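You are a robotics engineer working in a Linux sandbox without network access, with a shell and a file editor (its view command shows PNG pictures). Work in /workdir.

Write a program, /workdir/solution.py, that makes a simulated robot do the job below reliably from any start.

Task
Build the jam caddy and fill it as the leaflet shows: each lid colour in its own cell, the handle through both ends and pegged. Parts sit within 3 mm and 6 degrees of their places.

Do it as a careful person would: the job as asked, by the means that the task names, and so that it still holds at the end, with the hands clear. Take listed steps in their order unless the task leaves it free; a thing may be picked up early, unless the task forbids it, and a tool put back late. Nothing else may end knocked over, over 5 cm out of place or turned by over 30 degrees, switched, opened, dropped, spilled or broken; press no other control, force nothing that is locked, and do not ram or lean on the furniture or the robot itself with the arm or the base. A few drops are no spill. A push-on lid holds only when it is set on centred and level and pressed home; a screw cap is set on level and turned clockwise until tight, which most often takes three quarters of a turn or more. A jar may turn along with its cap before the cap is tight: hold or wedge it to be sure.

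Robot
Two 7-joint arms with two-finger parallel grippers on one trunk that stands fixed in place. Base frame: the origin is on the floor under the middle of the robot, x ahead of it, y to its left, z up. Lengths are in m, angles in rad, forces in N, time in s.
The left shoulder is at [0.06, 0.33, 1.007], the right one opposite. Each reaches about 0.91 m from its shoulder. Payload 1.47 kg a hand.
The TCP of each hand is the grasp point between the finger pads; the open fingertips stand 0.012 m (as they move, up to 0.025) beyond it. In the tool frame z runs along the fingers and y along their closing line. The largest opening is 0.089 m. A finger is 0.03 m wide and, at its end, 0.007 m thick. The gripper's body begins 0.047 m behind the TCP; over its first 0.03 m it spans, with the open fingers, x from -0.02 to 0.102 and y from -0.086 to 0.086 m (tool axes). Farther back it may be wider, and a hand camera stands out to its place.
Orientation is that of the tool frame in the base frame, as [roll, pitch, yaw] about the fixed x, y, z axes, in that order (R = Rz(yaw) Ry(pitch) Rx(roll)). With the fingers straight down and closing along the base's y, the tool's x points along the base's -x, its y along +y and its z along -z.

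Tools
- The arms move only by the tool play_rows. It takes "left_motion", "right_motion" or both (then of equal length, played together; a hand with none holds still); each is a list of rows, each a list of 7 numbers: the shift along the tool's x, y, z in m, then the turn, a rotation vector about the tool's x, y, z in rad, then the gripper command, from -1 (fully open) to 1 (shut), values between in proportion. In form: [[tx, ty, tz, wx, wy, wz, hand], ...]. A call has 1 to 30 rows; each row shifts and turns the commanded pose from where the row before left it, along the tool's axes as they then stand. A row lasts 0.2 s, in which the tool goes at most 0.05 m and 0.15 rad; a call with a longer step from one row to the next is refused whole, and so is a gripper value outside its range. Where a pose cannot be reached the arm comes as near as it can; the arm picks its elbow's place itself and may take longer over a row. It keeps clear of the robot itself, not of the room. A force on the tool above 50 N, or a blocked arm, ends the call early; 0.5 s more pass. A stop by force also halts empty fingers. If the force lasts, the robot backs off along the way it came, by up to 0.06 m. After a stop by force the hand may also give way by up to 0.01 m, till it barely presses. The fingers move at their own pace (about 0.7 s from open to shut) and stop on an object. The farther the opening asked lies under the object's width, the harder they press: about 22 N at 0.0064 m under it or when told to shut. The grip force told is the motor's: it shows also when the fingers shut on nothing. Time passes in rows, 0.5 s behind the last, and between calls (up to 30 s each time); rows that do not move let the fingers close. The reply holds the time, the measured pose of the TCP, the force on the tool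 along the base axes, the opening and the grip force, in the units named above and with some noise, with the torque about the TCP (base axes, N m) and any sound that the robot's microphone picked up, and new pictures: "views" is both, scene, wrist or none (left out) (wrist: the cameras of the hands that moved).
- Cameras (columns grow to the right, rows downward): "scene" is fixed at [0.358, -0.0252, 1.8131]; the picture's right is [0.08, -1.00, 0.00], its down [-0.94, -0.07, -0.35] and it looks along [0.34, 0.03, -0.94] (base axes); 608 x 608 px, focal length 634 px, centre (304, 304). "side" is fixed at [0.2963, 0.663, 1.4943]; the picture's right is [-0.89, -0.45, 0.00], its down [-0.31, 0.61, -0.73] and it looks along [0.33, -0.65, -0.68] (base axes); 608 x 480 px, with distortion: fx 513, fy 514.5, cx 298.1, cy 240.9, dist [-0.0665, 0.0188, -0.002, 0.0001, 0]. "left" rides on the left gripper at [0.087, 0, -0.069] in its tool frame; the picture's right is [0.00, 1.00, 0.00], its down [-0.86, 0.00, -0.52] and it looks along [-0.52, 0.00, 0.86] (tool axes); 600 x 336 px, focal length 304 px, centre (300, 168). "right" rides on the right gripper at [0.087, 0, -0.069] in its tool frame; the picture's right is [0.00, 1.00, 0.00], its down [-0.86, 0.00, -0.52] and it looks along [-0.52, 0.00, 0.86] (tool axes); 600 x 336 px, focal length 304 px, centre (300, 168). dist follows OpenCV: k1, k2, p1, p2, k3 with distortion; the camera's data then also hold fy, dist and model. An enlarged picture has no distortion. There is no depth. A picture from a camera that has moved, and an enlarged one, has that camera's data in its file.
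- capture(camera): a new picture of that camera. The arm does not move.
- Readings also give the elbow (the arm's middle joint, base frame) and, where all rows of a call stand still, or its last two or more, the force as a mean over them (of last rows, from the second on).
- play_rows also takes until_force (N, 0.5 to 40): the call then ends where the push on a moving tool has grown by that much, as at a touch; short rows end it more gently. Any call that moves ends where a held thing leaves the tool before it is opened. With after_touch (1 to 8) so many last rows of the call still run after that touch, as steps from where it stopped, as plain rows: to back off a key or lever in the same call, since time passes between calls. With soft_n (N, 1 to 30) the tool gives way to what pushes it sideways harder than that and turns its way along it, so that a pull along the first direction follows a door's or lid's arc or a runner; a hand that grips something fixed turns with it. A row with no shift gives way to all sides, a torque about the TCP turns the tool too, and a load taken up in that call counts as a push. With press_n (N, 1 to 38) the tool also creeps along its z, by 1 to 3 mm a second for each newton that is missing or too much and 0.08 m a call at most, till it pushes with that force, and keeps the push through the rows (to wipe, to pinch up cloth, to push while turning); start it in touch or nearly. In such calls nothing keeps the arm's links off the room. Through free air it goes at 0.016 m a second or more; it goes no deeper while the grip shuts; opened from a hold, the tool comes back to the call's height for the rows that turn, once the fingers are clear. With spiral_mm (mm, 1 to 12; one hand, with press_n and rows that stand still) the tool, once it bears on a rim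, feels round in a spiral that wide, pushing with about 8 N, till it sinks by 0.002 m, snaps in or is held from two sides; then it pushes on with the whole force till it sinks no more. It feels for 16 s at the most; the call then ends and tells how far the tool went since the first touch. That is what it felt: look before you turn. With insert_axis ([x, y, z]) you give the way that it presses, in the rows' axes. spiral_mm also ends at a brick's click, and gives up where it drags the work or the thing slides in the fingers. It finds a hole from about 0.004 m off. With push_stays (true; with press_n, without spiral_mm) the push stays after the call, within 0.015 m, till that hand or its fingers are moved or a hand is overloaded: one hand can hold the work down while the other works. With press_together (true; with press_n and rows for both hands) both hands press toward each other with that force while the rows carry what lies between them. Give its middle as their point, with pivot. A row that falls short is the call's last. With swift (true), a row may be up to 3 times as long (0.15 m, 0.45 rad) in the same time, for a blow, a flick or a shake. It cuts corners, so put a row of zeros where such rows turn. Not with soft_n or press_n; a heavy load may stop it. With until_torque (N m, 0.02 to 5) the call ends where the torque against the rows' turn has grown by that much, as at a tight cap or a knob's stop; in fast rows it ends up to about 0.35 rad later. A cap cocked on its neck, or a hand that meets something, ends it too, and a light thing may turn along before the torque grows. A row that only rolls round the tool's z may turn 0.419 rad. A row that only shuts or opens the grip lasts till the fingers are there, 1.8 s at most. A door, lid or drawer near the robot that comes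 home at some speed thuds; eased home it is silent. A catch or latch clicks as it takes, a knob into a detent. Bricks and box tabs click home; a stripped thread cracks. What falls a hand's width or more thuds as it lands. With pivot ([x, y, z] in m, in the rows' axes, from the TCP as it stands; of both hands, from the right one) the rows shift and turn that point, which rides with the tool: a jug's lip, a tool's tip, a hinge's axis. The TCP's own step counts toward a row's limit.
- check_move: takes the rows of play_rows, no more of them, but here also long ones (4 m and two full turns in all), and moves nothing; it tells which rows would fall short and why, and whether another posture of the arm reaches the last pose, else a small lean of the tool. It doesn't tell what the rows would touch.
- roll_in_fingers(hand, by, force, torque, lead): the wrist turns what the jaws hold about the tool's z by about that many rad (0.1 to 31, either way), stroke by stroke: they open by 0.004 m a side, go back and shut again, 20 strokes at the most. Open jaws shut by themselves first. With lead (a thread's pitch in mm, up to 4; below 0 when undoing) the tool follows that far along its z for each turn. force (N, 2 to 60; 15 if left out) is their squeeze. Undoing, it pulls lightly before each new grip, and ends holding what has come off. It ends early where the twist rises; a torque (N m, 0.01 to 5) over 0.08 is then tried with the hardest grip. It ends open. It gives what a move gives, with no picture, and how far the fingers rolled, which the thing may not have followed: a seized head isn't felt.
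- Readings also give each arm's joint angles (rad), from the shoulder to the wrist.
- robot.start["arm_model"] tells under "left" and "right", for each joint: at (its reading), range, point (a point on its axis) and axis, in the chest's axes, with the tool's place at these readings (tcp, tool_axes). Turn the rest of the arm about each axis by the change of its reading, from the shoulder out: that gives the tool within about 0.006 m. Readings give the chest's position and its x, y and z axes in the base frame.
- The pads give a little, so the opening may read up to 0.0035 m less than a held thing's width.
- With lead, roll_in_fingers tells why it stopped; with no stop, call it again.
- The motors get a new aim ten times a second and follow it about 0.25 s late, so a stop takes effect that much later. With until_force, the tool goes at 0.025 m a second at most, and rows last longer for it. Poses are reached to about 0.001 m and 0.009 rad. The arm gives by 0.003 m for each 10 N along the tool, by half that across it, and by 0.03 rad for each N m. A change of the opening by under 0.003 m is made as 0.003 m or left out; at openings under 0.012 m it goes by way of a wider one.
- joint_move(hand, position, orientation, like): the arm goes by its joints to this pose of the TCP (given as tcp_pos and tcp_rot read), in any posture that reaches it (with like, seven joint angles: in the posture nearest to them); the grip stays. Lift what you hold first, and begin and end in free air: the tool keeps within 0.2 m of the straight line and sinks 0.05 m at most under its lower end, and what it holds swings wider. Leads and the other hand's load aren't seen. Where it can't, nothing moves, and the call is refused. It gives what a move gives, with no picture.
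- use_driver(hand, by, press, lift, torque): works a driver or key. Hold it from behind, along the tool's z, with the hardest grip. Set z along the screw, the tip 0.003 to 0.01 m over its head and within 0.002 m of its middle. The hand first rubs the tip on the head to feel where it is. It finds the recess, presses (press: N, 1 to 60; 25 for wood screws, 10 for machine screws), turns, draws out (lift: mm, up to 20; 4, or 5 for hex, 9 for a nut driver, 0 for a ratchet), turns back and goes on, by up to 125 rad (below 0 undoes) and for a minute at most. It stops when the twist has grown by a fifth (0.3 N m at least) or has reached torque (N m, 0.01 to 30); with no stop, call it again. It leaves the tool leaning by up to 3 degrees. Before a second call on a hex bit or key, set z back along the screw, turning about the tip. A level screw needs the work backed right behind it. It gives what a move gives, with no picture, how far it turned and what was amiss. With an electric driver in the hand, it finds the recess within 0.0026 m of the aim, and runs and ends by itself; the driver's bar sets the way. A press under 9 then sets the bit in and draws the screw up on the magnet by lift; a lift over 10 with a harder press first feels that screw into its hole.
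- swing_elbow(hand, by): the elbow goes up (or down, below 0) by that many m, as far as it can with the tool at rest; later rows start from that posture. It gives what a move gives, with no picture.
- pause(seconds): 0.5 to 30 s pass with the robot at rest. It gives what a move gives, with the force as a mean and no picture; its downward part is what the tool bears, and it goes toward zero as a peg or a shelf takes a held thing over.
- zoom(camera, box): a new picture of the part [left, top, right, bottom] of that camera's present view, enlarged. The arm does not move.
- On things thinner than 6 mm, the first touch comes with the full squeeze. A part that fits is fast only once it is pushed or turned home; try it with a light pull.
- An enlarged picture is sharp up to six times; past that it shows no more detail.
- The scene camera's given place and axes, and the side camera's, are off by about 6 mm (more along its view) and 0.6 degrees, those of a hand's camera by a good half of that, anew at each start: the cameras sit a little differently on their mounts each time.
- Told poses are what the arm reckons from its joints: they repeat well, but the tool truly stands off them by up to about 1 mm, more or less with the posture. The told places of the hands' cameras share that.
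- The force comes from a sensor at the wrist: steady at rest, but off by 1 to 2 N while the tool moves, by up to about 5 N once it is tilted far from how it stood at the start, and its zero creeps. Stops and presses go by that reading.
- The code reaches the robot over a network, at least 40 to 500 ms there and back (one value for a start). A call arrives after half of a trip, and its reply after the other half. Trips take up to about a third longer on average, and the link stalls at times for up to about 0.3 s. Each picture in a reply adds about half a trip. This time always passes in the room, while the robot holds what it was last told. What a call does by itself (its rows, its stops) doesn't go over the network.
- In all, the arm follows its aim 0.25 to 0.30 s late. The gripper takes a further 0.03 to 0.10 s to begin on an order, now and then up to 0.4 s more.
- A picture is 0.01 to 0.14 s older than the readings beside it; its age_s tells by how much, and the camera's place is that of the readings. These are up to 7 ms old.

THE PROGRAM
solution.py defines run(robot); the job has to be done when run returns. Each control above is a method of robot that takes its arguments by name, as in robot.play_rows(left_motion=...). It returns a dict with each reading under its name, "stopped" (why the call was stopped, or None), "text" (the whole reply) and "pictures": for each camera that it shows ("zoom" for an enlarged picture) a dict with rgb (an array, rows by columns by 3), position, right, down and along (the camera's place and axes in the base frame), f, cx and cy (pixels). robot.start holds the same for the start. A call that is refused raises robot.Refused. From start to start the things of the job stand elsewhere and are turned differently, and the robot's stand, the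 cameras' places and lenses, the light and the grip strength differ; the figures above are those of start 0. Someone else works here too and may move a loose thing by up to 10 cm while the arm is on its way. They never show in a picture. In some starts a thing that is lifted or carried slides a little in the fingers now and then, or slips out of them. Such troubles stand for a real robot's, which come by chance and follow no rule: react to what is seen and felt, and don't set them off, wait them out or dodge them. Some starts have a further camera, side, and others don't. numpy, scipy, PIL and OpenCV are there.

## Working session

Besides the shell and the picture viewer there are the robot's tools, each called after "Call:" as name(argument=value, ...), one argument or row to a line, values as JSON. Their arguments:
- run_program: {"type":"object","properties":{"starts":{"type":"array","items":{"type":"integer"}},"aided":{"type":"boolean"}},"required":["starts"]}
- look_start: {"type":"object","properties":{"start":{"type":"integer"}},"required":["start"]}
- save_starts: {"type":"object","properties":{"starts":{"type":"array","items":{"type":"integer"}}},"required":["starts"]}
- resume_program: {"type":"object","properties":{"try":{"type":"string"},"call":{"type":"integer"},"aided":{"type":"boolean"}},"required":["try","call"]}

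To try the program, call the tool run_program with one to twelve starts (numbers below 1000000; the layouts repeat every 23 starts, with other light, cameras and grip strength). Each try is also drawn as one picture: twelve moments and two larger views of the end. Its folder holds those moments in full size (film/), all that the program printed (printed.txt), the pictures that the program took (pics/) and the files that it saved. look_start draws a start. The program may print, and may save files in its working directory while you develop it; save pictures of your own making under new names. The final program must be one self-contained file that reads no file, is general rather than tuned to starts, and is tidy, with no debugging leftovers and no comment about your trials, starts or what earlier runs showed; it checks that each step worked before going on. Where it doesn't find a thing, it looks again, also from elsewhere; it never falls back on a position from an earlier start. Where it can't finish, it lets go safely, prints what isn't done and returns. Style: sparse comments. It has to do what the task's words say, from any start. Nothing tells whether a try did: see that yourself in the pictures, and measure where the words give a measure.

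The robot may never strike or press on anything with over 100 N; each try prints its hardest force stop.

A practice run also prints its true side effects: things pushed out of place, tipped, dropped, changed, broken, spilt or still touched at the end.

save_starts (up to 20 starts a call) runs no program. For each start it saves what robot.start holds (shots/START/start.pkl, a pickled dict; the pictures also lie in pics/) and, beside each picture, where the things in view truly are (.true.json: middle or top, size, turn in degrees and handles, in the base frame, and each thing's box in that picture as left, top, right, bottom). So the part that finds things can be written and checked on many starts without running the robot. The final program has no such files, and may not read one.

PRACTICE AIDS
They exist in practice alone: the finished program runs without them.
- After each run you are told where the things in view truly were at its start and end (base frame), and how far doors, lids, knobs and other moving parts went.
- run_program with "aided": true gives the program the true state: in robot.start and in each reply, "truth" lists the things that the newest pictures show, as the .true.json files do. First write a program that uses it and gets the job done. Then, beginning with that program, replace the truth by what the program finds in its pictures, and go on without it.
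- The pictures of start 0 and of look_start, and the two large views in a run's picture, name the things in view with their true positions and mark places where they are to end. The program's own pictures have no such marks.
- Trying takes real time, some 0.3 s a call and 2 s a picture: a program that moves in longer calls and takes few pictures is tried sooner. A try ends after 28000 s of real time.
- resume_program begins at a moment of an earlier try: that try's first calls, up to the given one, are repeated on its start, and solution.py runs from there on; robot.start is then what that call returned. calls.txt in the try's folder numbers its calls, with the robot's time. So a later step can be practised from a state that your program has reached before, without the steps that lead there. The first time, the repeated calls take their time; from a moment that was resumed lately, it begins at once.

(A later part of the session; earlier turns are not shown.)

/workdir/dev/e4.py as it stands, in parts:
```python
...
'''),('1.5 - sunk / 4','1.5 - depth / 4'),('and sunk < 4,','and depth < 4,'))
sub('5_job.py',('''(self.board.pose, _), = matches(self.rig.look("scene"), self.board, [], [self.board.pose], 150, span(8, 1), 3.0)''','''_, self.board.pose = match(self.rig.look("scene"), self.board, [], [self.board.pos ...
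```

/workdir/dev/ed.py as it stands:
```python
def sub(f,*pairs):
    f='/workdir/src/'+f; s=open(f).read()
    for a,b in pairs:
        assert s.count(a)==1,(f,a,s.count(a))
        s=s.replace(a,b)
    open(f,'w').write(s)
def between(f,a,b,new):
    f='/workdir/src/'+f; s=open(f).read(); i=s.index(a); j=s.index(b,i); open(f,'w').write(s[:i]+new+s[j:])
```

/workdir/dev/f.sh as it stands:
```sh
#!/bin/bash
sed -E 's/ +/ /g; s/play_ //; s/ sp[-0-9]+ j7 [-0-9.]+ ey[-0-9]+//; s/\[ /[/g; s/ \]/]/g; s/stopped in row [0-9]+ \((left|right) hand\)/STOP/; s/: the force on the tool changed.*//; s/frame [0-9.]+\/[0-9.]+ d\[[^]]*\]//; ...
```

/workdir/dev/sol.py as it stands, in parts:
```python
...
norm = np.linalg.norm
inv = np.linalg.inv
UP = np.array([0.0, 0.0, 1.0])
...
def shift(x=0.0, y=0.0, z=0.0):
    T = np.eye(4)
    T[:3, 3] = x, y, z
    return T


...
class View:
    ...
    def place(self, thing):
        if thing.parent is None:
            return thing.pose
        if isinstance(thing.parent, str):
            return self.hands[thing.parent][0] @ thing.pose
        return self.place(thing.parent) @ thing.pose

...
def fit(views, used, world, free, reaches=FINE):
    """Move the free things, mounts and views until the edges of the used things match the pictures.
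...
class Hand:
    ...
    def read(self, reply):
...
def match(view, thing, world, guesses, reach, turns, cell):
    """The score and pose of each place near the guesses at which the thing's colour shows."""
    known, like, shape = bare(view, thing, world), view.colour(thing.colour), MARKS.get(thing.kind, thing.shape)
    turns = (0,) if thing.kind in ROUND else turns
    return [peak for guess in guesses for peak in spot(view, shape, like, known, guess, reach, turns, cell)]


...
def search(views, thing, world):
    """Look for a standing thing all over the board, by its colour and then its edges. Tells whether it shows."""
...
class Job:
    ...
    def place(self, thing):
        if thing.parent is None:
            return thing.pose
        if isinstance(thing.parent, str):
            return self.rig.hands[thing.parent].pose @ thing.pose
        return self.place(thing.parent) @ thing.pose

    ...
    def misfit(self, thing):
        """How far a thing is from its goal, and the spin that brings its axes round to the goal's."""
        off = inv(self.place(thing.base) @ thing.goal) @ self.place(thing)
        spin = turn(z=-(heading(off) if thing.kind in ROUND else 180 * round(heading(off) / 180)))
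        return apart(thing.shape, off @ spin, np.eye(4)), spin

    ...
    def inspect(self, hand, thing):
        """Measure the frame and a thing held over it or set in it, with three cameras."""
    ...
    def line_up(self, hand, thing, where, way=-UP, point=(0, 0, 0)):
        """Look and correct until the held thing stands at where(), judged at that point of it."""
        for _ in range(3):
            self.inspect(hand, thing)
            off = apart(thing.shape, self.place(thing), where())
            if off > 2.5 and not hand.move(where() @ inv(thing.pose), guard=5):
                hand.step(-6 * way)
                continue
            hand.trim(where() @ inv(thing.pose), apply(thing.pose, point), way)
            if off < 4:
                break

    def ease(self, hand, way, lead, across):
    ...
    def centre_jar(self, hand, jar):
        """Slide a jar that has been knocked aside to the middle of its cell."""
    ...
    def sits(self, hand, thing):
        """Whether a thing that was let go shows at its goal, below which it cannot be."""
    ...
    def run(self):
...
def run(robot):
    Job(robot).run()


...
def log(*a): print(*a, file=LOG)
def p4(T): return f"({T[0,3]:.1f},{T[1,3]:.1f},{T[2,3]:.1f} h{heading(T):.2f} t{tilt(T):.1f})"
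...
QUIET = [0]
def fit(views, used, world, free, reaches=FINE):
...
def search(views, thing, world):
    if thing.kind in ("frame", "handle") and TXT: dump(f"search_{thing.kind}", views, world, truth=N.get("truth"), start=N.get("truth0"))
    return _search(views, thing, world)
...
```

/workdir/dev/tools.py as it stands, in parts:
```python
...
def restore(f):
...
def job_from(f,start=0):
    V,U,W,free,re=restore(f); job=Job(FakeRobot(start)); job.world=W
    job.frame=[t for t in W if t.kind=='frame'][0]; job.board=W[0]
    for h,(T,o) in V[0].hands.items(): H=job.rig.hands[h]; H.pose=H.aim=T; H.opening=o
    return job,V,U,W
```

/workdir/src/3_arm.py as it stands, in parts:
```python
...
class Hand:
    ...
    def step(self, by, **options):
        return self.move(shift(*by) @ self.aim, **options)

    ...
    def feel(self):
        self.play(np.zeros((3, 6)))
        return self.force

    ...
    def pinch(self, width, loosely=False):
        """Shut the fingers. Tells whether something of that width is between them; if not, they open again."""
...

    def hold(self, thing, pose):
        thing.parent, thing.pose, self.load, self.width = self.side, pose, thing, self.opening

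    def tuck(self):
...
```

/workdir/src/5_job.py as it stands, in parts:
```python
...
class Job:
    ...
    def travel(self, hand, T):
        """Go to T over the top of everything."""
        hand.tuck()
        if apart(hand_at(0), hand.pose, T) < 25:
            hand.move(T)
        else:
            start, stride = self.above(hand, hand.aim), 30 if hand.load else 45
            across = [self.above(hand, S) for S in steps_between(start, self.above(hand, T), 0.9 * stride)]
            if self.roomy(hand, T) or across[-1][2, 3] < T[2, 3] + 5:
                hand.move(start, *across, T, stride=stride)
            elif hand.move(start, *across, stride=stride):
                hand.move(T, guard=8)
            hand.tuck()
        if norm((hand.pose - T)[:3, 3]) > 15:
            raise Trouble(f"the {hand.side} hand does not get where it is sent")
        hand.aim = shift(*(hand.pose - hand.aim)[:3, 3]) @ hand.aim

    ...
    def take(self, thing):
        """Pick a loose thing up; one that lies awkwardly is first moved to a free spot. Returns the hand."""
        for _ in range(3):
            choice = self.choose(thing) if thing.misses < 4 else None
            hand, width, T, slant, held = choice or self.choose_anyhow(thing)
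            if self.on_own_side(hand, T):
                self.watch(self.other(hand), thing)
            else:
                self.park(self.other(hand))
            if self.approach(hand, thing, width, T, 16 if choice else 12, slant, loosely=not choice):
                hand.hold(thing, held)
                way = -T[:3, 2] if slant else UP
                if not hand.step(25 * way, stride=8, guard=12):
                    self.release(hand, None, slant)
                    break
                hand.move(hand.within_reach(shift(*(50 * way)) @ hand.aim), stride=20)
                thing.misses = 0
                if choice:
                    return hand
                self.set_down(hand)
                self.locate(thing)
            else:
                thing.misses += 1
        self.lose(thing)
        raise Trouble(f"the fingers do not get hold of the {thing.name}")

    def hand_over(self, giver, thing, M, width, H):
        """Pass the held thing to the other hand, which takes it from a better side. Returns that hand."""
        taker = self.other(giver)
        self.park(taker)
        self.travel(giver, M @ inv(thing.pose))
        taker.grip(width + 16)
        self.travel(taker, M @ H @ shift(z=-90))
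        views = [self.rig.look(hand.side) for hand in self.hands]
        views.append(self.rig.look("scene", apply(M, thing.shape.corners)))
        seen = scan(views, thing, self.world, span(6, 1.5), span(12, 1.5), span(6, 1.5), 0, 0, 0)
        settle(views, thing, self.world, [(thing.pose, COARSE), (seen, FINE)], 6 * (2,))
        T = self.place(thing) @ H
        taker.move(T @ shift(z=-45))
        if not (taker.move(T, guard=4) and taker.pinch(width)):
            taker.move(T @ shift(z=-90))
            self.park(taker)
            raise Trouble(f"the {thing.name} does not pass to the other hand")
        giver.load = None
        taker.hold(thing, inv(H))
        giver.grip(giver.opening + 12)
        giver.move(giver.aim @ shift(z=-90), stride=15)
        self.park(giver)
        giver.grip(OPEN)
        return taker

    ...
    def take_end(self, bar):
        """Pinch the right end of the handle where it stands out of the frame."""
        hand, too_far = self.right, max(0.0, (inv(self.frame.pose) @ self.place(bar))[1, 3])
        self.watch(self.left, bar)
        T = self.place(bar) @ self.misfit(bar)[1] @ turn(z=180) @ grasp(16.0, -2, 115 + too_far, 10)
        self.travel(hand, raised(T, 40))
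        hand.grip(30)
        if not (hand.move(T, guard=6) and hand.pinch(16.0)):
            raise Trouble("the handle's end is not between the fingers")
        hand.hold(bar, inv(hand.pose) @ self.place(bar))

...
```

View /tmp/v.png

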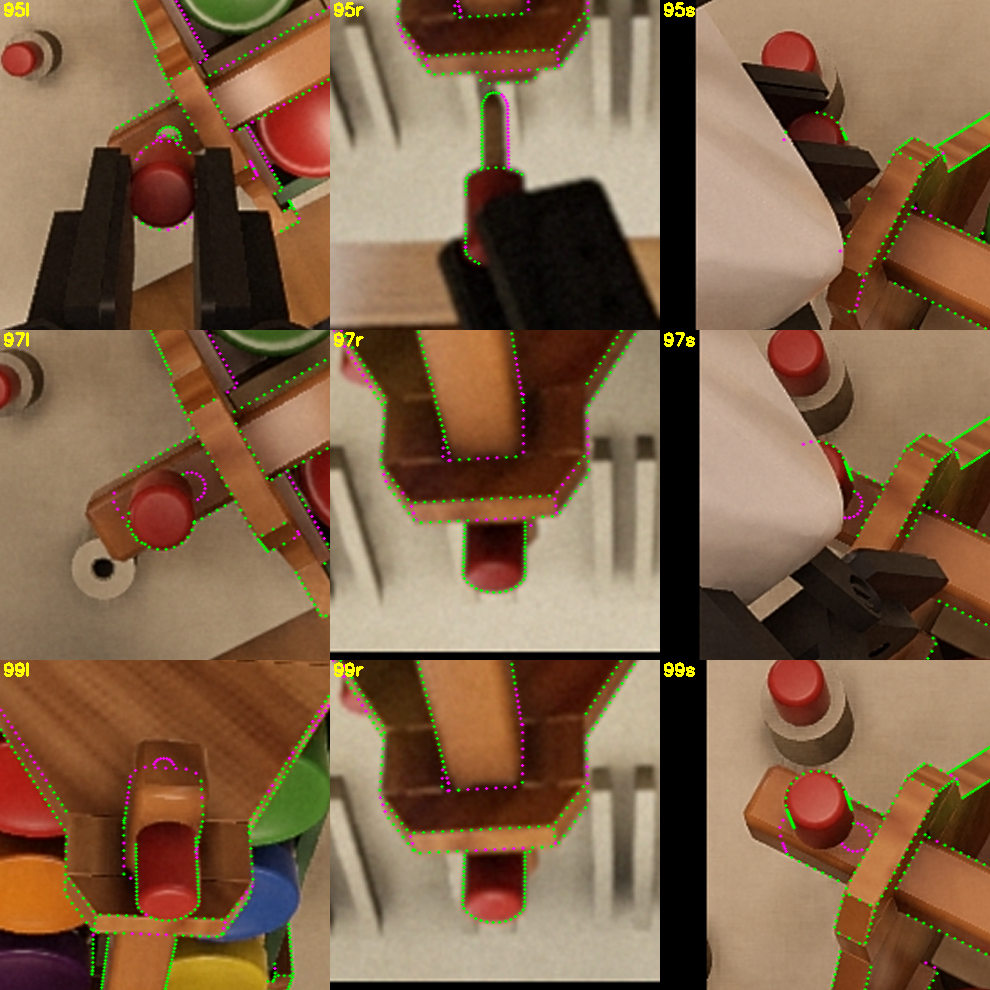

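```bash
cd /workdir/dev && cat > t90.py <<'E'
from tools import *
import glob,re,sol; sol.QUIET[0]=9
from multiprocessing import Pool
def pegat(run,n):
    V,U,W,free,r=restore(f'{run}/fit{n:03d}.pkl'); fit(V,U,W,free,r)
    fr=[t for t in U if t.kind=='frame'][0]; p=[t for t in U if t.kind=='peg'][0]; h=[t for t in U if t.kind=='handle'][0]
    return inv(fr.pose)@V[0].place(p), inv(fr.pose)@V[0].place(h)
def one(run):
    L=open(run+'/log.txt').read().split('\n'); out=[]
    for i,l in enumerate(L):
        if re.match(r'release \w+ handle',l):
            a=[x for x in L[:i] if re.match(r' fit\d+ .*peg',x)][-1]; b=[x for x in L[i:] if re.match(r' fit\d+ .*peg',x)][:1]
            if not b: continue
            mv=[x for x in L[:i] if x.startswith('  #')][-1]; ch=any(x.startswith('centre_handle') for x in L[i-2:i])
            try: (P,H),(Q,G)=[pegat(run,int(re.match(r' fit(\d+)',x)[1])) for x in (a,b[0])]
            except Exception as e: continue
            h=re.search(r'h([-\d.]+) t([\d.]+)',mv); w=re.search(r'w([\d.]+)',L[i+1])[1]
            out.append((abs(Q[1,3]-np.sign(Q[1,3])*102-H[1,3]),f"{run[14:17]}_{run[23:]} {l.split()[1][0]} h{float(h[1]):.0f} t{float(h[2]):.0f} w{w} bar{H[1,3]:.1f} {'' if ch else 'C'} after {Q[:3,3].round(1)} moved {Q[1,3]-np.sign(Q[1,3])*102-H[1,3]:.1f}"))
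    return out
runs=sorted(sum((glob.glob(f'/workdir/runs/{r}_start*') for r in sys.argv[1:]),[]))
with Pool(2) as P: R=sorted(sum(P.map(one,runs),[]),reverse=True)
for d,s in R[:14]: print(s)
print(len(R)); import collections
g=collections.defaultdict(list)
for d,s in R: w=s.split(); g[(w[1],round(int(w[2][1:])/15)*15,'L' if float(s.split('[')[1].split()[1])>0 else 'R')].append(d)
for k in sorted(g): print(k,len(g[k]),np.round(g[k][:6],1))
E
timeout 550 python t90.py 028 029 030 036 037
```

```text
037_165 l h149 t159 w22.4 bar-0.7 C after [ -1.1 109.6  94.2] moved 8.3
037_164 l h150 t161 w21.5 bar-0.3  after [  0.2 109.4  94.3] moved 7.6
030_131 l h150 t165 w22.4 bar-0.6 C after [ -1.3 108.9  94.1] moved 7.5
037_164 l h150 t158 w22.5 bar-0.4  after [ -0.1 107.3  94.4] moved 5.6
037_164 l h134 t159 w21.5 bar0.2  after [ -0.1 107.7  94.3] moved 5.5
037_154 l h149 t162 w21.6 bar-0.3  after [  0.6 105.2  94. ] moved 3.5
036_149 l h165 t159 w21.6 bar0.3  after [   0.5 -104.8   93.6] moved -3.1
037_154 l h149 t160 w21.6 bar3.8 C after [  -0.9 -101.2   93.8] moved -2.9
030_127 l h165 t170 w22.1 bar-0.4  after [ -0.8 -99.8  93.7] moved 2.6
036_257 l h164 t170 w21.6 bar-1.4 C after [  -0.8 -101.3   93.7] moved 2.1
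037_163 l h165 t159 w21.6 bar-1.0 C after [  -0.5 -100.9   93.6] moved 2.1
030_138 l h165 t160 w21.6 bar-0.8 C after [  -1.1 -101.2   93.2] moved 1.6
030_140 l h165 t164 w22.4 bar-0.6 C after [ 0.4 99.8 94. ] moved -1.6
036_257 l h149 t164 w22.4 bar-0.3  after [ -0.1 100.1  94.1] moved -1.6
72
('l', -150, 'R') 1 [0.2]
('l', 135, 'L') 1 [5.5]
('l', 150, 'L') 32 [8.3 7.6 7.5 5.6 3.5 1.6]
('l', 150, 'R') 3 [2.9 0.8 0.3]
('l', 165, 'L') 4 [1.6 1.3 0.9 0.4]
('l', 165, 'R') 29 [3.1 2.6 2.1 2.1 1.6 1.6]
('r', 150, 'L') 2 [0.4 0. ]
```

```bash
cd /workdir && grep -n -E "^ *50[3-9]\b" runs/037_start164/calls.txt | cut -c1-330; cat > /tmp/exp.py <<'E'
import numpy as np
from scipy.spatial.transform import Rotation
def run(robot):
    S=dict(robot.start)
    def show(tag):
        r=robot.capture(camera="scene"); T=r.get("truth") or []; T=T.get("things",T) if isinstance(T,dict) else T
        print(tag,r["left_tcp_pos"],r["left_width"],[(t["name"][:3],t.get("centre")) for t in T if t["name"][:3] in("han","cad") or t["name"][:3]=="peg" and t["centre"][2]>.8])
    def mv(d,g,n=1,**k):
        R=Rotation.from_euler("xyz",S["left_tcp_rot"]).as_matrix()
        r=robot.play_rows(left_motion=n*[[*map(float,R.T@np.array(d)/1000/n),0,0,0,g]],**k); print("   F",r["left_ft_force"],r["stopped"])
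    show("start")
    mv((0,0,-7.5),1,until_force=3); show("lowered")
    mv((0,0,0),1-2*22/89); show("opened")
    mv((0,0,0),1-2*22/89,3); show("waited")
    mv((0,0,50),1-2*22/89,4); show("raised")
    mv((0,0,0),-1); show("wide")
E
cp /tmp/exp.py solution.py
```

```text
503:503 778.7 s play_rows
504:504 781.0 s play_rows
505:505 782.5 s play_rows
506:506 783.6 s play_rows
507:507 784.7 s play_rows
508:508 786.2 s play_rows
509:509 787.8 s play_rows
```

Call:
resume_program(
  try="037_start164",
  call=505,
  aided=true,
)

```text
start 164: the program crashed; ended at 783 s after 1 calls; force stops 0; side effects: jc peg1 is still touched; picture: runs/038_start164/film.png
truly, at the start (base frame, m): caddy frame middle [0.745, -0.028, 0.795], turned -92.0 degrees; side slat middle [0.606, 0.277, 0.748], turned -92.0 degrees; side slat middle [0.661, 0.275, 0.748], turned -92.0 degrees; long divider middle [0.719, 0.273, 0.748], turned -92.0 degrees; short divider middle [0.78, 0.341, 0.748], turned -92.0 degrees; short divider middle [0.775, 0.196, 0.748], turned -92.0 degrees; strawberry jam jar middle [0.675, -0.321, 0.76], turned -117.0 degrees; apricot jam jar middle [0.587, -0.403, 0.76], turned -100.0 degrees; plum jam jar middle [0.678, -0.236, 0.76], turned -83.0 degrees; gooseberry jam jar middle [0.59, -0.318, 0.76], turned -116.0 degrees; blueberry jam jar middle [0.672, -0.406, 0.76], turned -99.0 degrees; lemon jam jar middle [0.593, -0.233, 0.76], turned -82.0 degrees; handle bar middle [0.755, -0.319, 0.749], turned -92.0 degrees; peg middle [0.606, 0.137, 0.752], turned -92.0 degrees; peg middle [0.676, 0.134, 0.752], turned -92.0 degrees
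truly, at the end (base frame, m): caddy frame middle [0.633, -0.013, 0.795], turned -90.0 degrees; side slat middle [0.693, -0.013, 0.756], turned -90.0 degrees; side slat middle [0.574, -0.013, 0.756], turned -90.0 degrees; long divider middle [0.633, -0.013, 0.756], turned -90.0 degrees; short divider middle [0.633, 0.014, 0.756], turned -180.0 degrees; short divider middle [0.633, -0.042, 0.756], turned 1.0 degrees; strawberry jam jar middle [0.603, 0.043, 0.768], turned -114.0 degrees; apricot jam jar middle [0.603, -0.012, 0.768], turned 8.0 degrees; plum jam jar middle [0.602, -0.068, 0.768], turned -81.0 degrees; gooseberry jam jar middle [0.664, 0.044, 0.768], turned -99.0 degrees; blueberry jam jar middle [0.665, -0.012, 0.768], turned -96.0 degrees; lemon jam jar middle [0.665, -0.068, 0.768], turned -80.0 degrees; handle bar middle [0.633, -0.013, 0.838], turned 90.0 degrees; peg middle [0.633, 0.089, 0.862], turned -45.0 degrees; peg middle [0.676, 0.134, 0.752], turned -92.0 degrees; cream work board middle [0.805, -0.03, 0.738], turned -92.0 degrees
Traceback (most recent call last):
  File "solution.py", line 11, in run
    show("start")
    ~~~~^^^^^^^^^
  File "solution.py", line 7, in show
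    print(tag,r["left_tcp_pos"],r["left_width"],[(t["name"][:3],t.get("centre")) for t in T if t["name"][:3] in("han","cad") or t["name"][:3]=="peg" and t["centre"][2]>.8])
              ~^^^^^^^^^^^^^^^^
KeyError: 'left_tcp_pos'
```

```bash
cd /workdir && sed -i 's/print(tag,r\["left_tcp_pos"\],r\["left_width"\],/print(tag,/; s/print("   F",r\["left_ft_force"\]/print("   F",r["left_tcp_pos"],r["left_width"],r["left_ft_force"]/' /tmp/exp.py && cp /tmp/exp.py solution.py
```

```text
(no output)
```

Call:
resume_program(
  try="037_start164",
  call=505,
  aided=true,
)

```text
start 164: the program ran to its end; ended at 791 s after 11 calls; force stops 0; side effects: none; picture: runs/039_start164/film.png
truly, at the start (base frame, m): caddy frame middle [0.745, -0.028, 0.795], turned -92.0 degrees; side slat middle [0.606, 0.277, 0.748], turned -92.0 degrees; side slat middle [0.661, 0.275, 0.748], turned -92.0 degrees; long divider middle [0.719, 0.273, 0.748], turned -92.0 degrees; short divider middle [0.78, 0.341, 0.748], turned -92.0 degrees; short divider middle [0.775, 0.196, 0.748], turned -92.0 degrees; strawberry jam jar middle [0.675, -0.321, 0.76], turned -117.0 degrees; apricot jam jar middle [0.587, -0.403, 0.76], turned -100.0 degrees; plum jam jar middle [0.678, -0.236, 0.76], turned -83.0 degrees; gooseberry jam jar middle [0.59, -0.318, 0.76], turned -116.0 degrees; blueberry jam jar middle [0.672, -0.406, 0.76], turned -99.0 degrees; lemon jam jar middle [0.593, -0.233, 0.76], turned -82.0 degrees; handle bar middle [0.755, -0.319, 0.749], turned -92.0 degrees; peg middle [0.606, 0.137, 0.752], turned -92.0 degrees; peg middle [0.676, 0.134, 0.752], turned -92.0 degrees
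truly, at the end (base frame, m): caddy frame middle [0.633, -0.013, 0.795], turned -90.0 degrees; side slat middle [0.693, -0.013, 0.756], turned -90.0 degrees; side slat middle [0.574, -0.013, 0.756], turned -90.0 degrees; long divider middle [0.633, -0.013, 0.756], turned -90.0 degrees; short divider middle [0.633, 0.014, 0.756], turned -180.0 degrees; short divider middle [0.633, -0.042, 0.756], turned 1.0 degrees; strawberry jam jar middle [0.603, 0.043, 0.768], turned -114.0 degrees; apricot jam jar middle [0.603, -0.012, 0.768], turned 8.0 degrees; plum jam jar middle [0.602, -0.068, 0.768], turned -81.0 degrees; gooseberry jam jar middle [0.664, 0.044, 0.768], turned -99.0 degrees; blueberry jam jar middle [0.665, -0.012, 0.768], turned -96.0 degrees; lemon jam jar middle [0.665, -0.068, 0.768], turned -80.0 degrees; handle bar middle [0.633, -0.013, 0.838], turned 90.0 degrees; peg middle [0.633, 0.089, 0.844], turned -38.0 degrees; peg middle [0.676, 0.134, 0.752], turned -92.0 degrees; cream work board middle [0.805, -0.03, 0.738], turned -92.0 degrees
start [('cad', [0.633, -0.013, 0.795]), ('han', [0.633, -0.013, 0.838]), ('peg', [0.633, 0.089, 0.862])]
   F [0.6209, 0.0961, 0.8858] 0.014 [0.2, -0.5, -0.3] None
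lowered [('cad', [0.633, -0.013, 0.795]), ('han', [0.633, -0.013, 0.838]), ('peg', [0.633, 0.088, 0.854])]
   F [0.6209, 0.0962, 0.886] 0.0225 [0.3, -0.4, -0.4] None
opened [('cad', [0.633, -0.013, 0.795]), ('han', [0.633, -0.013, 0.838]), ('peg', [0.633, 0.089, 0.844])]
   F [0.6209, 0.0962, 0.8859] 0.0225 [0.1, -0.6, -0.3] None
waited [('cad', [0.633, -0.013, 0.795]), ('han', [0.633, -0.013, 0.838]), ('peg', [0.633, 0.089, 0.844])]
   F [0.6209, 0.0969, 0.9355] 0.0225 [0.5, -0.2, -0.4] None
raised [('cad', [0.633, -0.013, 0.795]), ('han', [0.633, -0.013, 0.838]), ('peg', [0.633, 0.089, 0.844])]
   F [0.6211, 0.0962, 0.9362] 0.0887 [0.3, -0.4, -0.6] None
wide [('cad', [0.633, -0.013, 0.795]), ('han', [0.633, -0.013, 0.838]), ('peg', [0.633, 0.089, 0.844])]
```

```bash
cd /workdir && python - <<'E'
import sys; sys.path.insert(0,'dev')
from ed import *
sub('5_job.py',('''        self.inspect(hand, thing)
        if thing.kind == "jar" and norm((thing.pose - thing.goal)[:2, 3]) > 2.3 and self.misfit(thing)[0] < 7:
            self.centre_jar(hand, thing)
            self.inspect(hand, thing)
''','''        self.inspect(hand, thing)
        x, y, z = (thing.pose - thing.goal)[:3, 3]
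        if thing.kind == "jar" and np.hypot(x, y) > 2.3 and self.misfit(thing)[0] < 7:
            self.centre_jar(hand, thing)
            self.inspect(hand, thing)
        if thing.kind == "peg" and abs(y) > 2.5 > np.hypot(x, z):  # It is down in its hole, so the handle has slid.
            thing.base.pose, thing.pose = thing.base.pose @ shift(y=y), shift(y=-y) @ thing.pose
            self.inspect(hand, thing)
'''))
E
./build.sh dev
cd dev; cat > t91.py <<'E'
from tools import *
import sol; sol.QUIET[0]=9
for run,n in (('037_start164',97),('037_start164',99),('037_start164',109),('037_start164',111)):
    job,V,U,W=job_from(f'/workdir/runs/{run}/fit{n:03d}.pkl')
    peg=[t for t in U if t.kind=='peg'][0]; bar=peg.base=peg.parent; peg.goal=shift(0,102,-6); bar.base=job.frame; bar.goal=shift(z=100.7); peg.pose=peg.goal
    it=itertools.cycle(V); job.rig.look=lambda *a: next(it)
    print(job.sits(job.left,peg),p4(peg.pose),p4(bar.pose))
E
python t91.py
```

```text
 settle peg 0.92 0.80 d[ 0.08  6.08 -0.35 -0.14  0.14 -0.03]
True (0.2,101.1,-6.0 h-0.13 t0.5) (-0.3,6.1,101.4 h0.10 t0.3)
 settle peg 0.94 0.96 d[ 0.29  8.02 -0.3  -0.3  -0.06  0.05]
True (0.3,101.0,-6.0 h0.19 t0.8) (-0.7,6.4,100.9 h-0.00 t0.7)
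 settle peg 0.94 0.81 d[-0.07  7.63 -0.59 -0.06  0.14 -0.03]
True (-0.1,101.1,-6.0 h-0.08 t0.8) (0.5,8.0,101.5 h0.12 t0.4)
 settle peg 0.97 0.98 d[ 0.12  6.19 -0.44 -0.26 -0.18  0.06]
True (0.2,101.1,-6.0 h0.21 t0.7) (0.1,8.5,100.9 h0.01 t0.7)
```

```bash
cd /workdir && grep -n "TROUBLE\|register" runs/037_start167/log.txt | cut -c1-160; n=$(grep -n "TROUBLE the short divider does not" runs/037_start167/log.txt | head -1 | cut -d: -f1); sed -n "$((n-34)),$((n+1))p" runs/037_start167/log.txt | dev/f.sh 170
```

```text
11: register True 0.97/716 mount [-0.5   0.2  -2.8  -0.34  0.45 -0.1 ] frame (743.5,16.9,731.0 h0.18 t0.0)
16: register True 0.95/716 mount [-0.15  0.37  3.88 -0.01  0.16 -0.02] frame (740.0,13.4,731.0 h0.91 t0.0)
37: register False 0.53/2901 mount [ 8.7  -0.29 -1.94 -0.47  0.44 -0.7 ] frame (616.1,12.6,729.8 h0.33 t0.0)
38:TROUBLE the frame does not match its pictures
52: register True 0.96/714 mount [-0.37 -0.93 -2.6  -0.36  0.53 -0.11] frame (706.2,-39.1,731.0 h-0.49 t0.0)
57: register True 0.95/716 mount [-0.17 -0.53  3.86 -0.09  0.14 -0.02] frame (702.8,-40.8,731.0 h0.23 t0.0)
78: register True 0.94/3004 mount [ 1.26 -0.61 -3.32 -0.48  0.34 -0.78] frame (623.1,13.7,731.2 h0.17 t0.0)
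87: register True 0.92/3010 mount [ 1.88 -3.85  4.03 -0.08  0.2   0.07] frame (622.9,14.2,731.8 h0.10 t0.0)
123:TROUBLE the slat has slipped from the fingers
300:TROUBLE the short divider has slipped from the fingers
367:TROUBLE the short divider does not pass to the other hand
388:TROUBLE the short divider does not pass to the other hand
409:TROUBLE the short divider does not pass to the other hand
 #267 swing l (400.1,150.4,907.7 h89.99 t179.7) w88.7 F[-0.1 -0.1 -0.1] 
 #268 joint l (400.2,150.3,849.5 h89.99 t179.9) w88.7 F[-0.3 0.1 -0.1] 
 truth [([0.743, 0.333, 0.746], -101.0, 78, [0.732, 0.76]), ([0.761, 0.237, 0.748], -89.0, 0, [0.731, 0.765])]
 carve98 short divider scene 4165px -> True middle [743. 333. 743.] h169 t82
 found short divider (759.8,330.4,740.9 h169.04 t82.3)
choose short divider [call 268, 1054s]
 -> left 34.0 (744.5,334.2,767.0 h79.40 t176.3) slant False held [-0.14 -17. 24.81 -73.72 61.86 61.86]
 #269 r (518.2,-170.0,967.4 h83.81 t160.2) w88.7 F[-0.4 0.2 0.] 
 #270 r (530.5,-171.7,974.5 h63.93 t157.9) w88.7 F[-0.3 0.4 0.2] 
 #271 l (748.4,333.4,844.1 h79.56 t176.4) w88.7 F[-0.8 0.4 -0.6] 
 sight99 short divider r30 True 0.80 0.99 (759.6,331.7,741.4 h169.18 t82.1) moved 1.9
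 #273 l (747.6,333.1,842.6 h79.56 t176.4) w49.6 F[-0.42 0.4 -0.22] 
 #274 l (745.0,334.0,801.6 h79.66 t176.7) w49.6 F[-0.7 -0.4 0.] 
 sight100 short divider r0 True 0.94 0.98 (759.8,331.8,742.2 h169.05 t81.9) moved 1.3
 #276 l (744.2,334.5,766.3 h79.77 t176.7) w49.6 F[-0.6 0.1 -0.1] 6 
 #277 l (744.2,334.6,766.6 h79.66 t176.7) w34.0 F[-0.66 0.14 -0.07] 
 #278 l (743.5,334.4,791.1 h79.71 t176.6) w34.0 F[-0.7 0.4 -0.8] 12 
 #279 l (743.5,334.9,841.6 h79.71 t176.6) w34.0 F[-0.4 0.3 -0.5] 
hand_over left short divider [call 279, 1108s]
 #280 r (408.9,-151.2,912.9 h-103.23 t178.8) w88.7 F[-0.1 0.3 -0.1] 
 #281 r (400.3,-149.7,908.6 h-90.10 t179.9) w88.7 F[-0.3 0.2 -0.2] 
 #282 joint r (399.5,-150.1,849.1 h-90.22 t179.9) w88.7 F[-0.5 0.1 -0.4] 
 #283 l (622.2,41.6,950.3 h125.69 t133.8) w34.0 F[-0.1 0.3 -0.3] 
 #284 r (399.7,-149.9,849.6 h-90.22 t179.9) w22.0 F[-0.23 0.05 0.02] 
 #285 r (585.6,-66.4,1018.7 h-47.13 t133.7) w22.0 F[-0.2 0.2 0.3] 
 settle short divider 0.74 0.90 d[3.16 -0.72 0.22 0.2 0.27 0.52]
 #289 r (605.5,-38.8,987.4 h-46.56 t133.7) w22.0 F[-0.4 0.4 0.5] 
 #290 r (623.0,-11.2,956.0 h-46.59 t133.8) w21.7 F[-0.5 0.2 0.5] 4 
 #291 r (623.5,-10.9,956.9 h-46.95 t134.2) w8.0 F[0.98 1.18 1.25] 
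 #292 r (622.9,-11.1,956.1 h-46.76 t133.8) w21.3 F[0.4 0.77 0.84] 
 #293 r (587.0,-65.6,1018.9 h-46.76 t133.8) w21.3 F[-0.5 0.5 0.] 
 #294 r (587.3,-65.5,1018.7 h-46.76 t133.8) w21.3 F[-0.54 0.28 -0.03] 10 
 #295 joint r (399.8,-150.0,980.1 h-89.93 t179.9) w21.3 F[-0.3 0.2 0.] 
 #296 joint r (400.3,-150.1,850.1 h-89.82 t179.8) w21.3 F[-0.1 0. 0.1] 
TROUBLE the short divider does not pass to the other hand
clear_hands [call 296, 1199s]
```

```bash
cd /workdir && sed -n "368,440p" runs/037_start167/log.txt | dev/f.sh 150 | grep -E "settle|TROUB|w[0-9]\.|w1[0-9]\.|hand_over|fit" | head -20; echo; n=$(grep -n "TROUBLE the fingers do not" runs/037_start162/log.txt | head -1 | cut -d: -f1); sed -n "$((n-36)),$((n+1))p" runs/037_start162/log.txt | dev/f.sh 150
```

```text
hand_over left short divider [call 301, 1217s]
 #310 r (623.7,-11.6,956.7 h-46.63 t133.7) w8.0 F[0.71 0.86 0.98] 
TROUBLE the short divider does not pass to the other hand
hand_over left short divider [call 320, 1296s]
 #329 r (622.9,-12.4,956.3 h-45.73 t133.3) w8.0 F[1.22 1.19 1.07] 
TROUBLE the short divider does not pass to the other hand
hand_over left short divider [call 339, 1370s]
 #348 r (622.7,-12.3,958.0 h-45.43 t134.2) w7.6 F[0.79 1.04 1.] 
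 #354 r (634.2,-213.9,928.7 h-45.00 t133.8) w6.1 F[-0.7 0.1 0.2] 
 #355 swing r (634.2,-213.6,928.7 h-44.94 t133.8) w6.1 F[-0.8 0.2 0.1] 
 #358 swing r (634.2,-213.6,928.7 h-44.94 t133.8) w6.1 F[-0.7 0.1 0.1] 
 #359 r (585.0,-9.9,927.5 h179.87 t164.3) w6.1 F[-0.7 0.1 0.2] 
 settle short divider 0.92 0.82 d[-0.07 0.17 -1.24 -1.9 -0.57 0.16]
 fit23  long divider 0.97/272 d[0.02 0.04 0. 0. -0.04 -0.01] short divider 0.90/243 d[0.11 -0.11 0.02 0.04 -0.31 0.04]
 #363 r (582.4,-9.5,839.8 h179.55 t162.1) w6.1 F[-0.4 0.1 0.2] 

 #228 l (579.1,29.8,813.3 h-179.87 t164.7) w5.9 F[0.25 -0.18 0.39] 3 
 #229 l (579.2,29.7,811.3 h-179.87 t164.7) w5.9 F[0.38 -0.23 0.25] 3 
 eased True
 #230 l (578.9,33.6,811.3 h-179.87 t164.7) w5.9 F[0.1 -0.2 0.5] 5 
ease left [call 230, 894s]
 #231 l (578.8,33.4,811.2 h-179.87 t164.7) w5.9 F[0.28 -0.27 0.43] 
 #232 l (579.1,33.5,797.6 h-179.87 t164.7) w5.9 F[0.4 0. 0.6] 3 STOP
 #233 l (577.7,33.7,799.8 h-179.87 t164.6) w5.9 F[0.6 -0.1 0.6] 
 #234 l (577.5,33.7,797.1 h-179.87 t164.6) w5.9 F[0.74 -0.12 0.53] 3 
 #235 l (577.8,33.9,794.9 h-179.87 t164.7) w5.9 F[0.33 -0.35 0.51] 3 
 #236 l (577.7,33.7,792.8 h-179.87 t164.7) w5.9 F[0.48 -0.44 0.54] 3 
 eased True
 #237 l (577.8,33.2,782.4 h-179.87 t164.7) w5.9 F[0.2 0. 0.8] 6 STOP
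release left long divider [call 237, 923s]
 #238 l (577.7,33.2,782.3 h-179.87 t164.7) w13.9 F[0.26 -0.08 0.51] 
 #239 l (577.6,32.7,832.6 h-179.87 t164.7) w13.9 F[0.7 -0.3 0.6] 
 #240 l (577.5,32.7,832.6 h-179.87 t164.7) w88.7 F[0.64 -0.22 0.45] 
 fit33  long divider 0.94/259 d[0.04 -0.13 0.02 0. -0.09 -0.05] short divider 0.94/251 d[0.17 -0.01 -0.06 0.04 -0.06 -0.01]
 => short divider (-0.6,27.9,0.0 h90.09 t0.1) misfit 0.7
set_in purple jar [call 243, 938s]
choose purple jar [call 243, 938s]
 -> right 45.0 (694.3,-190.9,799.0 h109.26 t170.0) slant False held [-7.93 -0. 67.79 -122.05 122.05 -10.68]
 #244 l (528.9,126.5,969.2 h-62.22 t160.9) w88.7 F[0.5 0. 0.3] 
 #245 r (695.3,-190.3,876.9 h109.25 t170.0) w88.7 F[0.4 -0.3 1.9] 
 sight81 purple jar r30 True 0.56 0.97 (693.8,-194.1,730.5 h5.72 t0.0) moved 2.6
 #247 r (693.8,-190.9,873.7 h109.20 t170.1) w60.8 F[0.59 -0.1 0.23] 
 #248 r (691.7,-190.6,830.2 h109.31 t170.0) w60.8 F[0.6 -0.2 0.1] 
 sight82 purple jar r0 True 0.93 0.98 (695.5,-192.8,730.6 h3.05 t0.0) moved 2.6
 #250 r (691.0,-190.9,795.5 h109.20 t170.1) w60.8 F[0.6 -0.5 0.] 6 
 #251 r (691.2,-190.9,796.0 h109.20 t170.1) w45.6 F[0.97 -0.31 0.31] 
 #252 r (691.2,-190.9,820.3 h109.20 t170.1) w45.6 F[0.3 -0.1 -1.3] 12 
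release right [call 252, 973s]
 #253 r (691.4,-190.8,820.5 h109.22 t170.1) w53.6 F[0.4 -0.1 -0.12] 
 #254 r (691.1,-191.0,870.1 h109.20 t170.1) w53.6 F[0.8 -0.3 0.2] 
 #255 r (691.0,-191.0,870.1 h109.22 t170.1) w88.7 F[0.62 -0.27 0.34] 
TROUBLE the fingers do not get hold of the purple jar
clear_hands [call 255, 979s]
```

```bash
cd /workdir/dev && cat > t92.py <<'E'
import re,glob,sys,numpy as np
R=[]
for run in sorted(sum((glob.glob(f'/workdir/runs/{r}_start*') for r in sys.argv[1:]),[])):
    L=open(run+'/log.txt').read().split('\n'); last={}
    for i,l in enumerate(L):
        m=re.match(r'  #(\d+) play_ (\w) \(([-\d.]+),([-\d.]+),([-\d.]+) h([-\d.]+).*? w([\d.]+)',l)
        if not m: continue
        p=np.array(list(map(float,m.groups()[2:5]))); w=float(m[7]); h=m[2]
        if h in last and last[h][1]>88 and w<70 and 'r30' in L[i-1]:
            R.append((round(float(np.linalg.norm(p-last[h][0])),1),run[14:],m[1],h,(p-last[h][0]).round(1).tolist(),m[6]))
        last[h]=(p,w)
R.sort(reverse=True); print(len(R),np.percentile([r[0] for r in R],[50,90,97])); [print(r) for r in R[:10]]
E
python t92.py 030 036 037; cd ..; grep -n "jar (" runs/037_start161/log.txt | grep "=>" | tail -9; grep -n "CENTRE" runs/037_start*/log.txt
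```

```text
555 [0.5 1.2 1.8]
(3.6, '037_start162', '247', 'r', [-1.5, -0.6, -3.2], '109.20')
(2.5, '036_start256', '367', 'r', [-1.3, 0.7, -2.0], '132.40')
(2.4, '037_start167', '541', 'r', [-1.2, -0.3, -2.1], '132.38')
(2.4, '037_start163', '258', 'r', [-1.1, -0.7, -2.0], '106.40')
(2.4, '037_start154', '291', 'r', [-1.6, -0.1, -1.8], '-104.84')
(2.3, '037_start155', '250', 'r', [-1.5, -0.8, -1.5], '105.79')
(2.1, '036_start258', '338', 'r', [-1.4, -0.6, -1.4], '-122.88')
(2.0, '036_start194', '154', 'l', [-0.2, -1.2, -1.6], '91.89')
(2.0, '030_start142', '322', 'r', [-1.8, -0.6, -0.6], '-104.73')
(2.0, '030_start138', '258', 'l', [-1.5, 0.3, -1.3], '-91.06')
466:   =>  yellow jar (31.2,-55.3,8.2 h-0.00 t0.4) misfit 0.8
548:   =>  blue jar (30.3,-0.7,8.1 h0.00 t0.5) misfit 1.0
589:   =>  green jar (32.2,54.7,8.6 h0.00 t0.4) misfit 2.2
596:   =>  purple jar (-29.6,-54.5,8.4 h0.00 t0.6) misfit 1.8
601:   =>  orange jar (-30.1,1.8,8.6 h-0.00 t0.5) misfit 2.1
606:   =>  red jar (-30.6,57.8,8.6 h-0.00 t1.5) misfit 2.5
612:   =>  yellow jar (31.5,-55.5,8.3 h0.00 t0.2) misfit 0.8
617:   =>  blue jar (29.7,-0.1,8.2 h-0.00 t0.9) misfit 1.2
622:   =>  green jar (32.1,55.3,8.0 h-0.00 t1.0) misfit 2.2
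```

```bash
cd /workdir && python - <<'E'
import sys; sys.path.insert(0,'dev')
from ed import *
sub('3_arm.py',('''    def hold(self, thing, pose):
        thing.parent, thing.pose, self.load, self.width = self.side, pose, thing, self.opening
''','''    def hold(self, thing, pose, width):
        thing.parent, thing.pose, self.load, self.width = self.side, pose, thing, min(self.opening, width)
'''))
sub('5_job.py',('''                hand.hold(thing, held)
                way = -T[:3, 2] if slant else UP
                if not hand.step(25 * way, stride=8, guard=12):
''','''                hand.hold(thing, held, width)
                way, start = -T[:3, 2] if slant else UP, hand.pose
                if not hand.step(25 * way, stride=8, guard=12) and (hand.pose - start)[:3, 3] @ way < 20:
'''),
('taker.pinch(width)):','taker.pinch(width, loosely=True)):'),
('taker.hold(thing, inv(H))','taker.hold(thing, inv(H), width)'),
('hand.hold(bar, inv(hand.pose) @ self.place(bar))','hand.hold(bar, inv(hand.pose) @ self.place(bar), 16.0)'),
('''        if norm((hand.pose - T)[:3, 3]) > 15:
''','''        if norm((hand.pose - T)[:3, 3]) > 1.5:
            hand.feel()
        if norm((hand.pose - T)[:3, 3]) > 15:
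'''),
('np.hypot(x, y) > 2.3','np.hypot(x, y) > 2.1'))
E
grep -n "\.hold(" src/*.py; ./build.sh dev; sed -n 1,30p runs/037_start155/log.txt | dev/f.sh 120 | head -0; for s in 155 161 162 167; do n=$(grep -n "slipped" runs/037_start$s/log.txt | cut -d: -f1); for k in $n; do echo "== $s"; sed -n "$((k-3)),$((k))p" runs/037_start$s/log.txt | dev/f.sh 130; sed -n "$k,\$p" runs/037_start$s/log.txt | grep -m1 -A1 "truth" | cut -c1-200; done; done
```

```text
src/5_job.py:529:                hand.hold(thing, held, width)
src/5_job.py:563:        taker.hold(thing, inv(H), width)
src/5_job.py:737:        hand.hold(bar, inv(hand.pose) @ self.place(bar), 16.0)
== 155
 #372 r (641.6,-438.0,805.3 h121.99 t159.8) w60.8 F[0.4 -0.7 0.5] 6 
 #373 r (641.7,-437.9,805.5 h121.99 t159.8) w45.9 F[0.42 -0.59 0.39] 
 #374 r (642.0,-437.7,831.2 h122.00 t159.8) w27.5 F[0.4 -0.5 0.1] 12 STOP: the held thing left the tool; the commanded 
TROUBLE the blue jar has slipped from the fingers
  truth [([0.649, -0.446, 0.76], -102.0, 0, [0.731, 0.789])]
 carve140 blue jar scene 2092px -> True middle [ 648. -446.  760.] h2 t1
== 161
 #375 r (677.3,-373.2,805.3 h134.29 t159.9) w60.9 F[0.6 -0.1 0.2] 6 
 #376 r (677.4,-373.1,805.7 h134.29 t159.9) w46.0 F[0.61 -0.04 0.05] 
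 #377 r (677.0,-373.3,831.2 h134.33 t159.9) w16.0 F[0.5 0. -0.3] 12 STOP: the held thing left the tool; the commanded 
TROUBLE the blue jar has slipped from the fingers
  truth [([0.683, -0.377, 0.76], -97.0, 0, [0.731, 0.789])]
 carve140 blue jar scene 1517px -> True middle [ 682. -377.  761.] h14 t2
== 162
 #292 r (692.6,-188.9,799.4 h107.74 t169.4) w60.8 F[0.4 -0.3 0.] 6 
 #293 r (692.6,-188.9,799.8 h107.76 t169.4) w45.6 F[0.36 -0.43 0.24] 
 #294 r (693.1,-189.0,824.1 h107.76 t169.4) w23.9 F[0.6 -0.2 -0.3] 12 STOP: the held thing left the tool; the commanded 
TROUBLE the purple jar has slipped from the fingers
  truth [([0.694, -0.194, 0.76], -81.0, 0, [0.731, 0.789])]
 carve106 purple jar scene 1714px -> True middle [ 694. -194.  760.] h1 t1
== 167
 #102 l (588.3,324.9,849.4 h90.76 t160.0) w6.8 F[-0.2 0. -0.1] 
seat left slat [call 102, 430s]
 #103 l (595.2,302.6,927.2 h90.74 t160.0) w0.0 F[-0.5 -0.4 0.] STOP: the held thing left the tool; the commanded p 
TROUBLE the slat has slipped from the fingers
  truth [([0.588, 0.317, 0.748], -89.0, 0, [0.731, 0.765]), ([0.644, 0.317, 0.748], -89.0, 0, [0.731, 0.765])]
 carve49 slat scene 2412px -> True middle [589. 318. 749.] h-179 t0
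== 167
 #238 l (757.3,350.0,847.0 h-89.05 t164.3) w6.1 F[-0.2 -0.1 -0.4] 
seat left short divider [call 238, 951s]
 #239 l (742.7,317.6,926.1 h-96.95 t164.6) w0.0 F[-0.6 0.3 0.] STOP: the held thing left the tool; the commanded p 
TROUBLE the short divider has slipped from the fingers
  truth [([0.743, 0.333, 0.746], -101.0, 78, [0.732, 0.76]), ([0.761, 0.237, 0.748], -89.0, 0, [0.731, 0.765])]
 carve98 short divider scene 4165px -> True middle [743. 333. 743.] h169 t82
```

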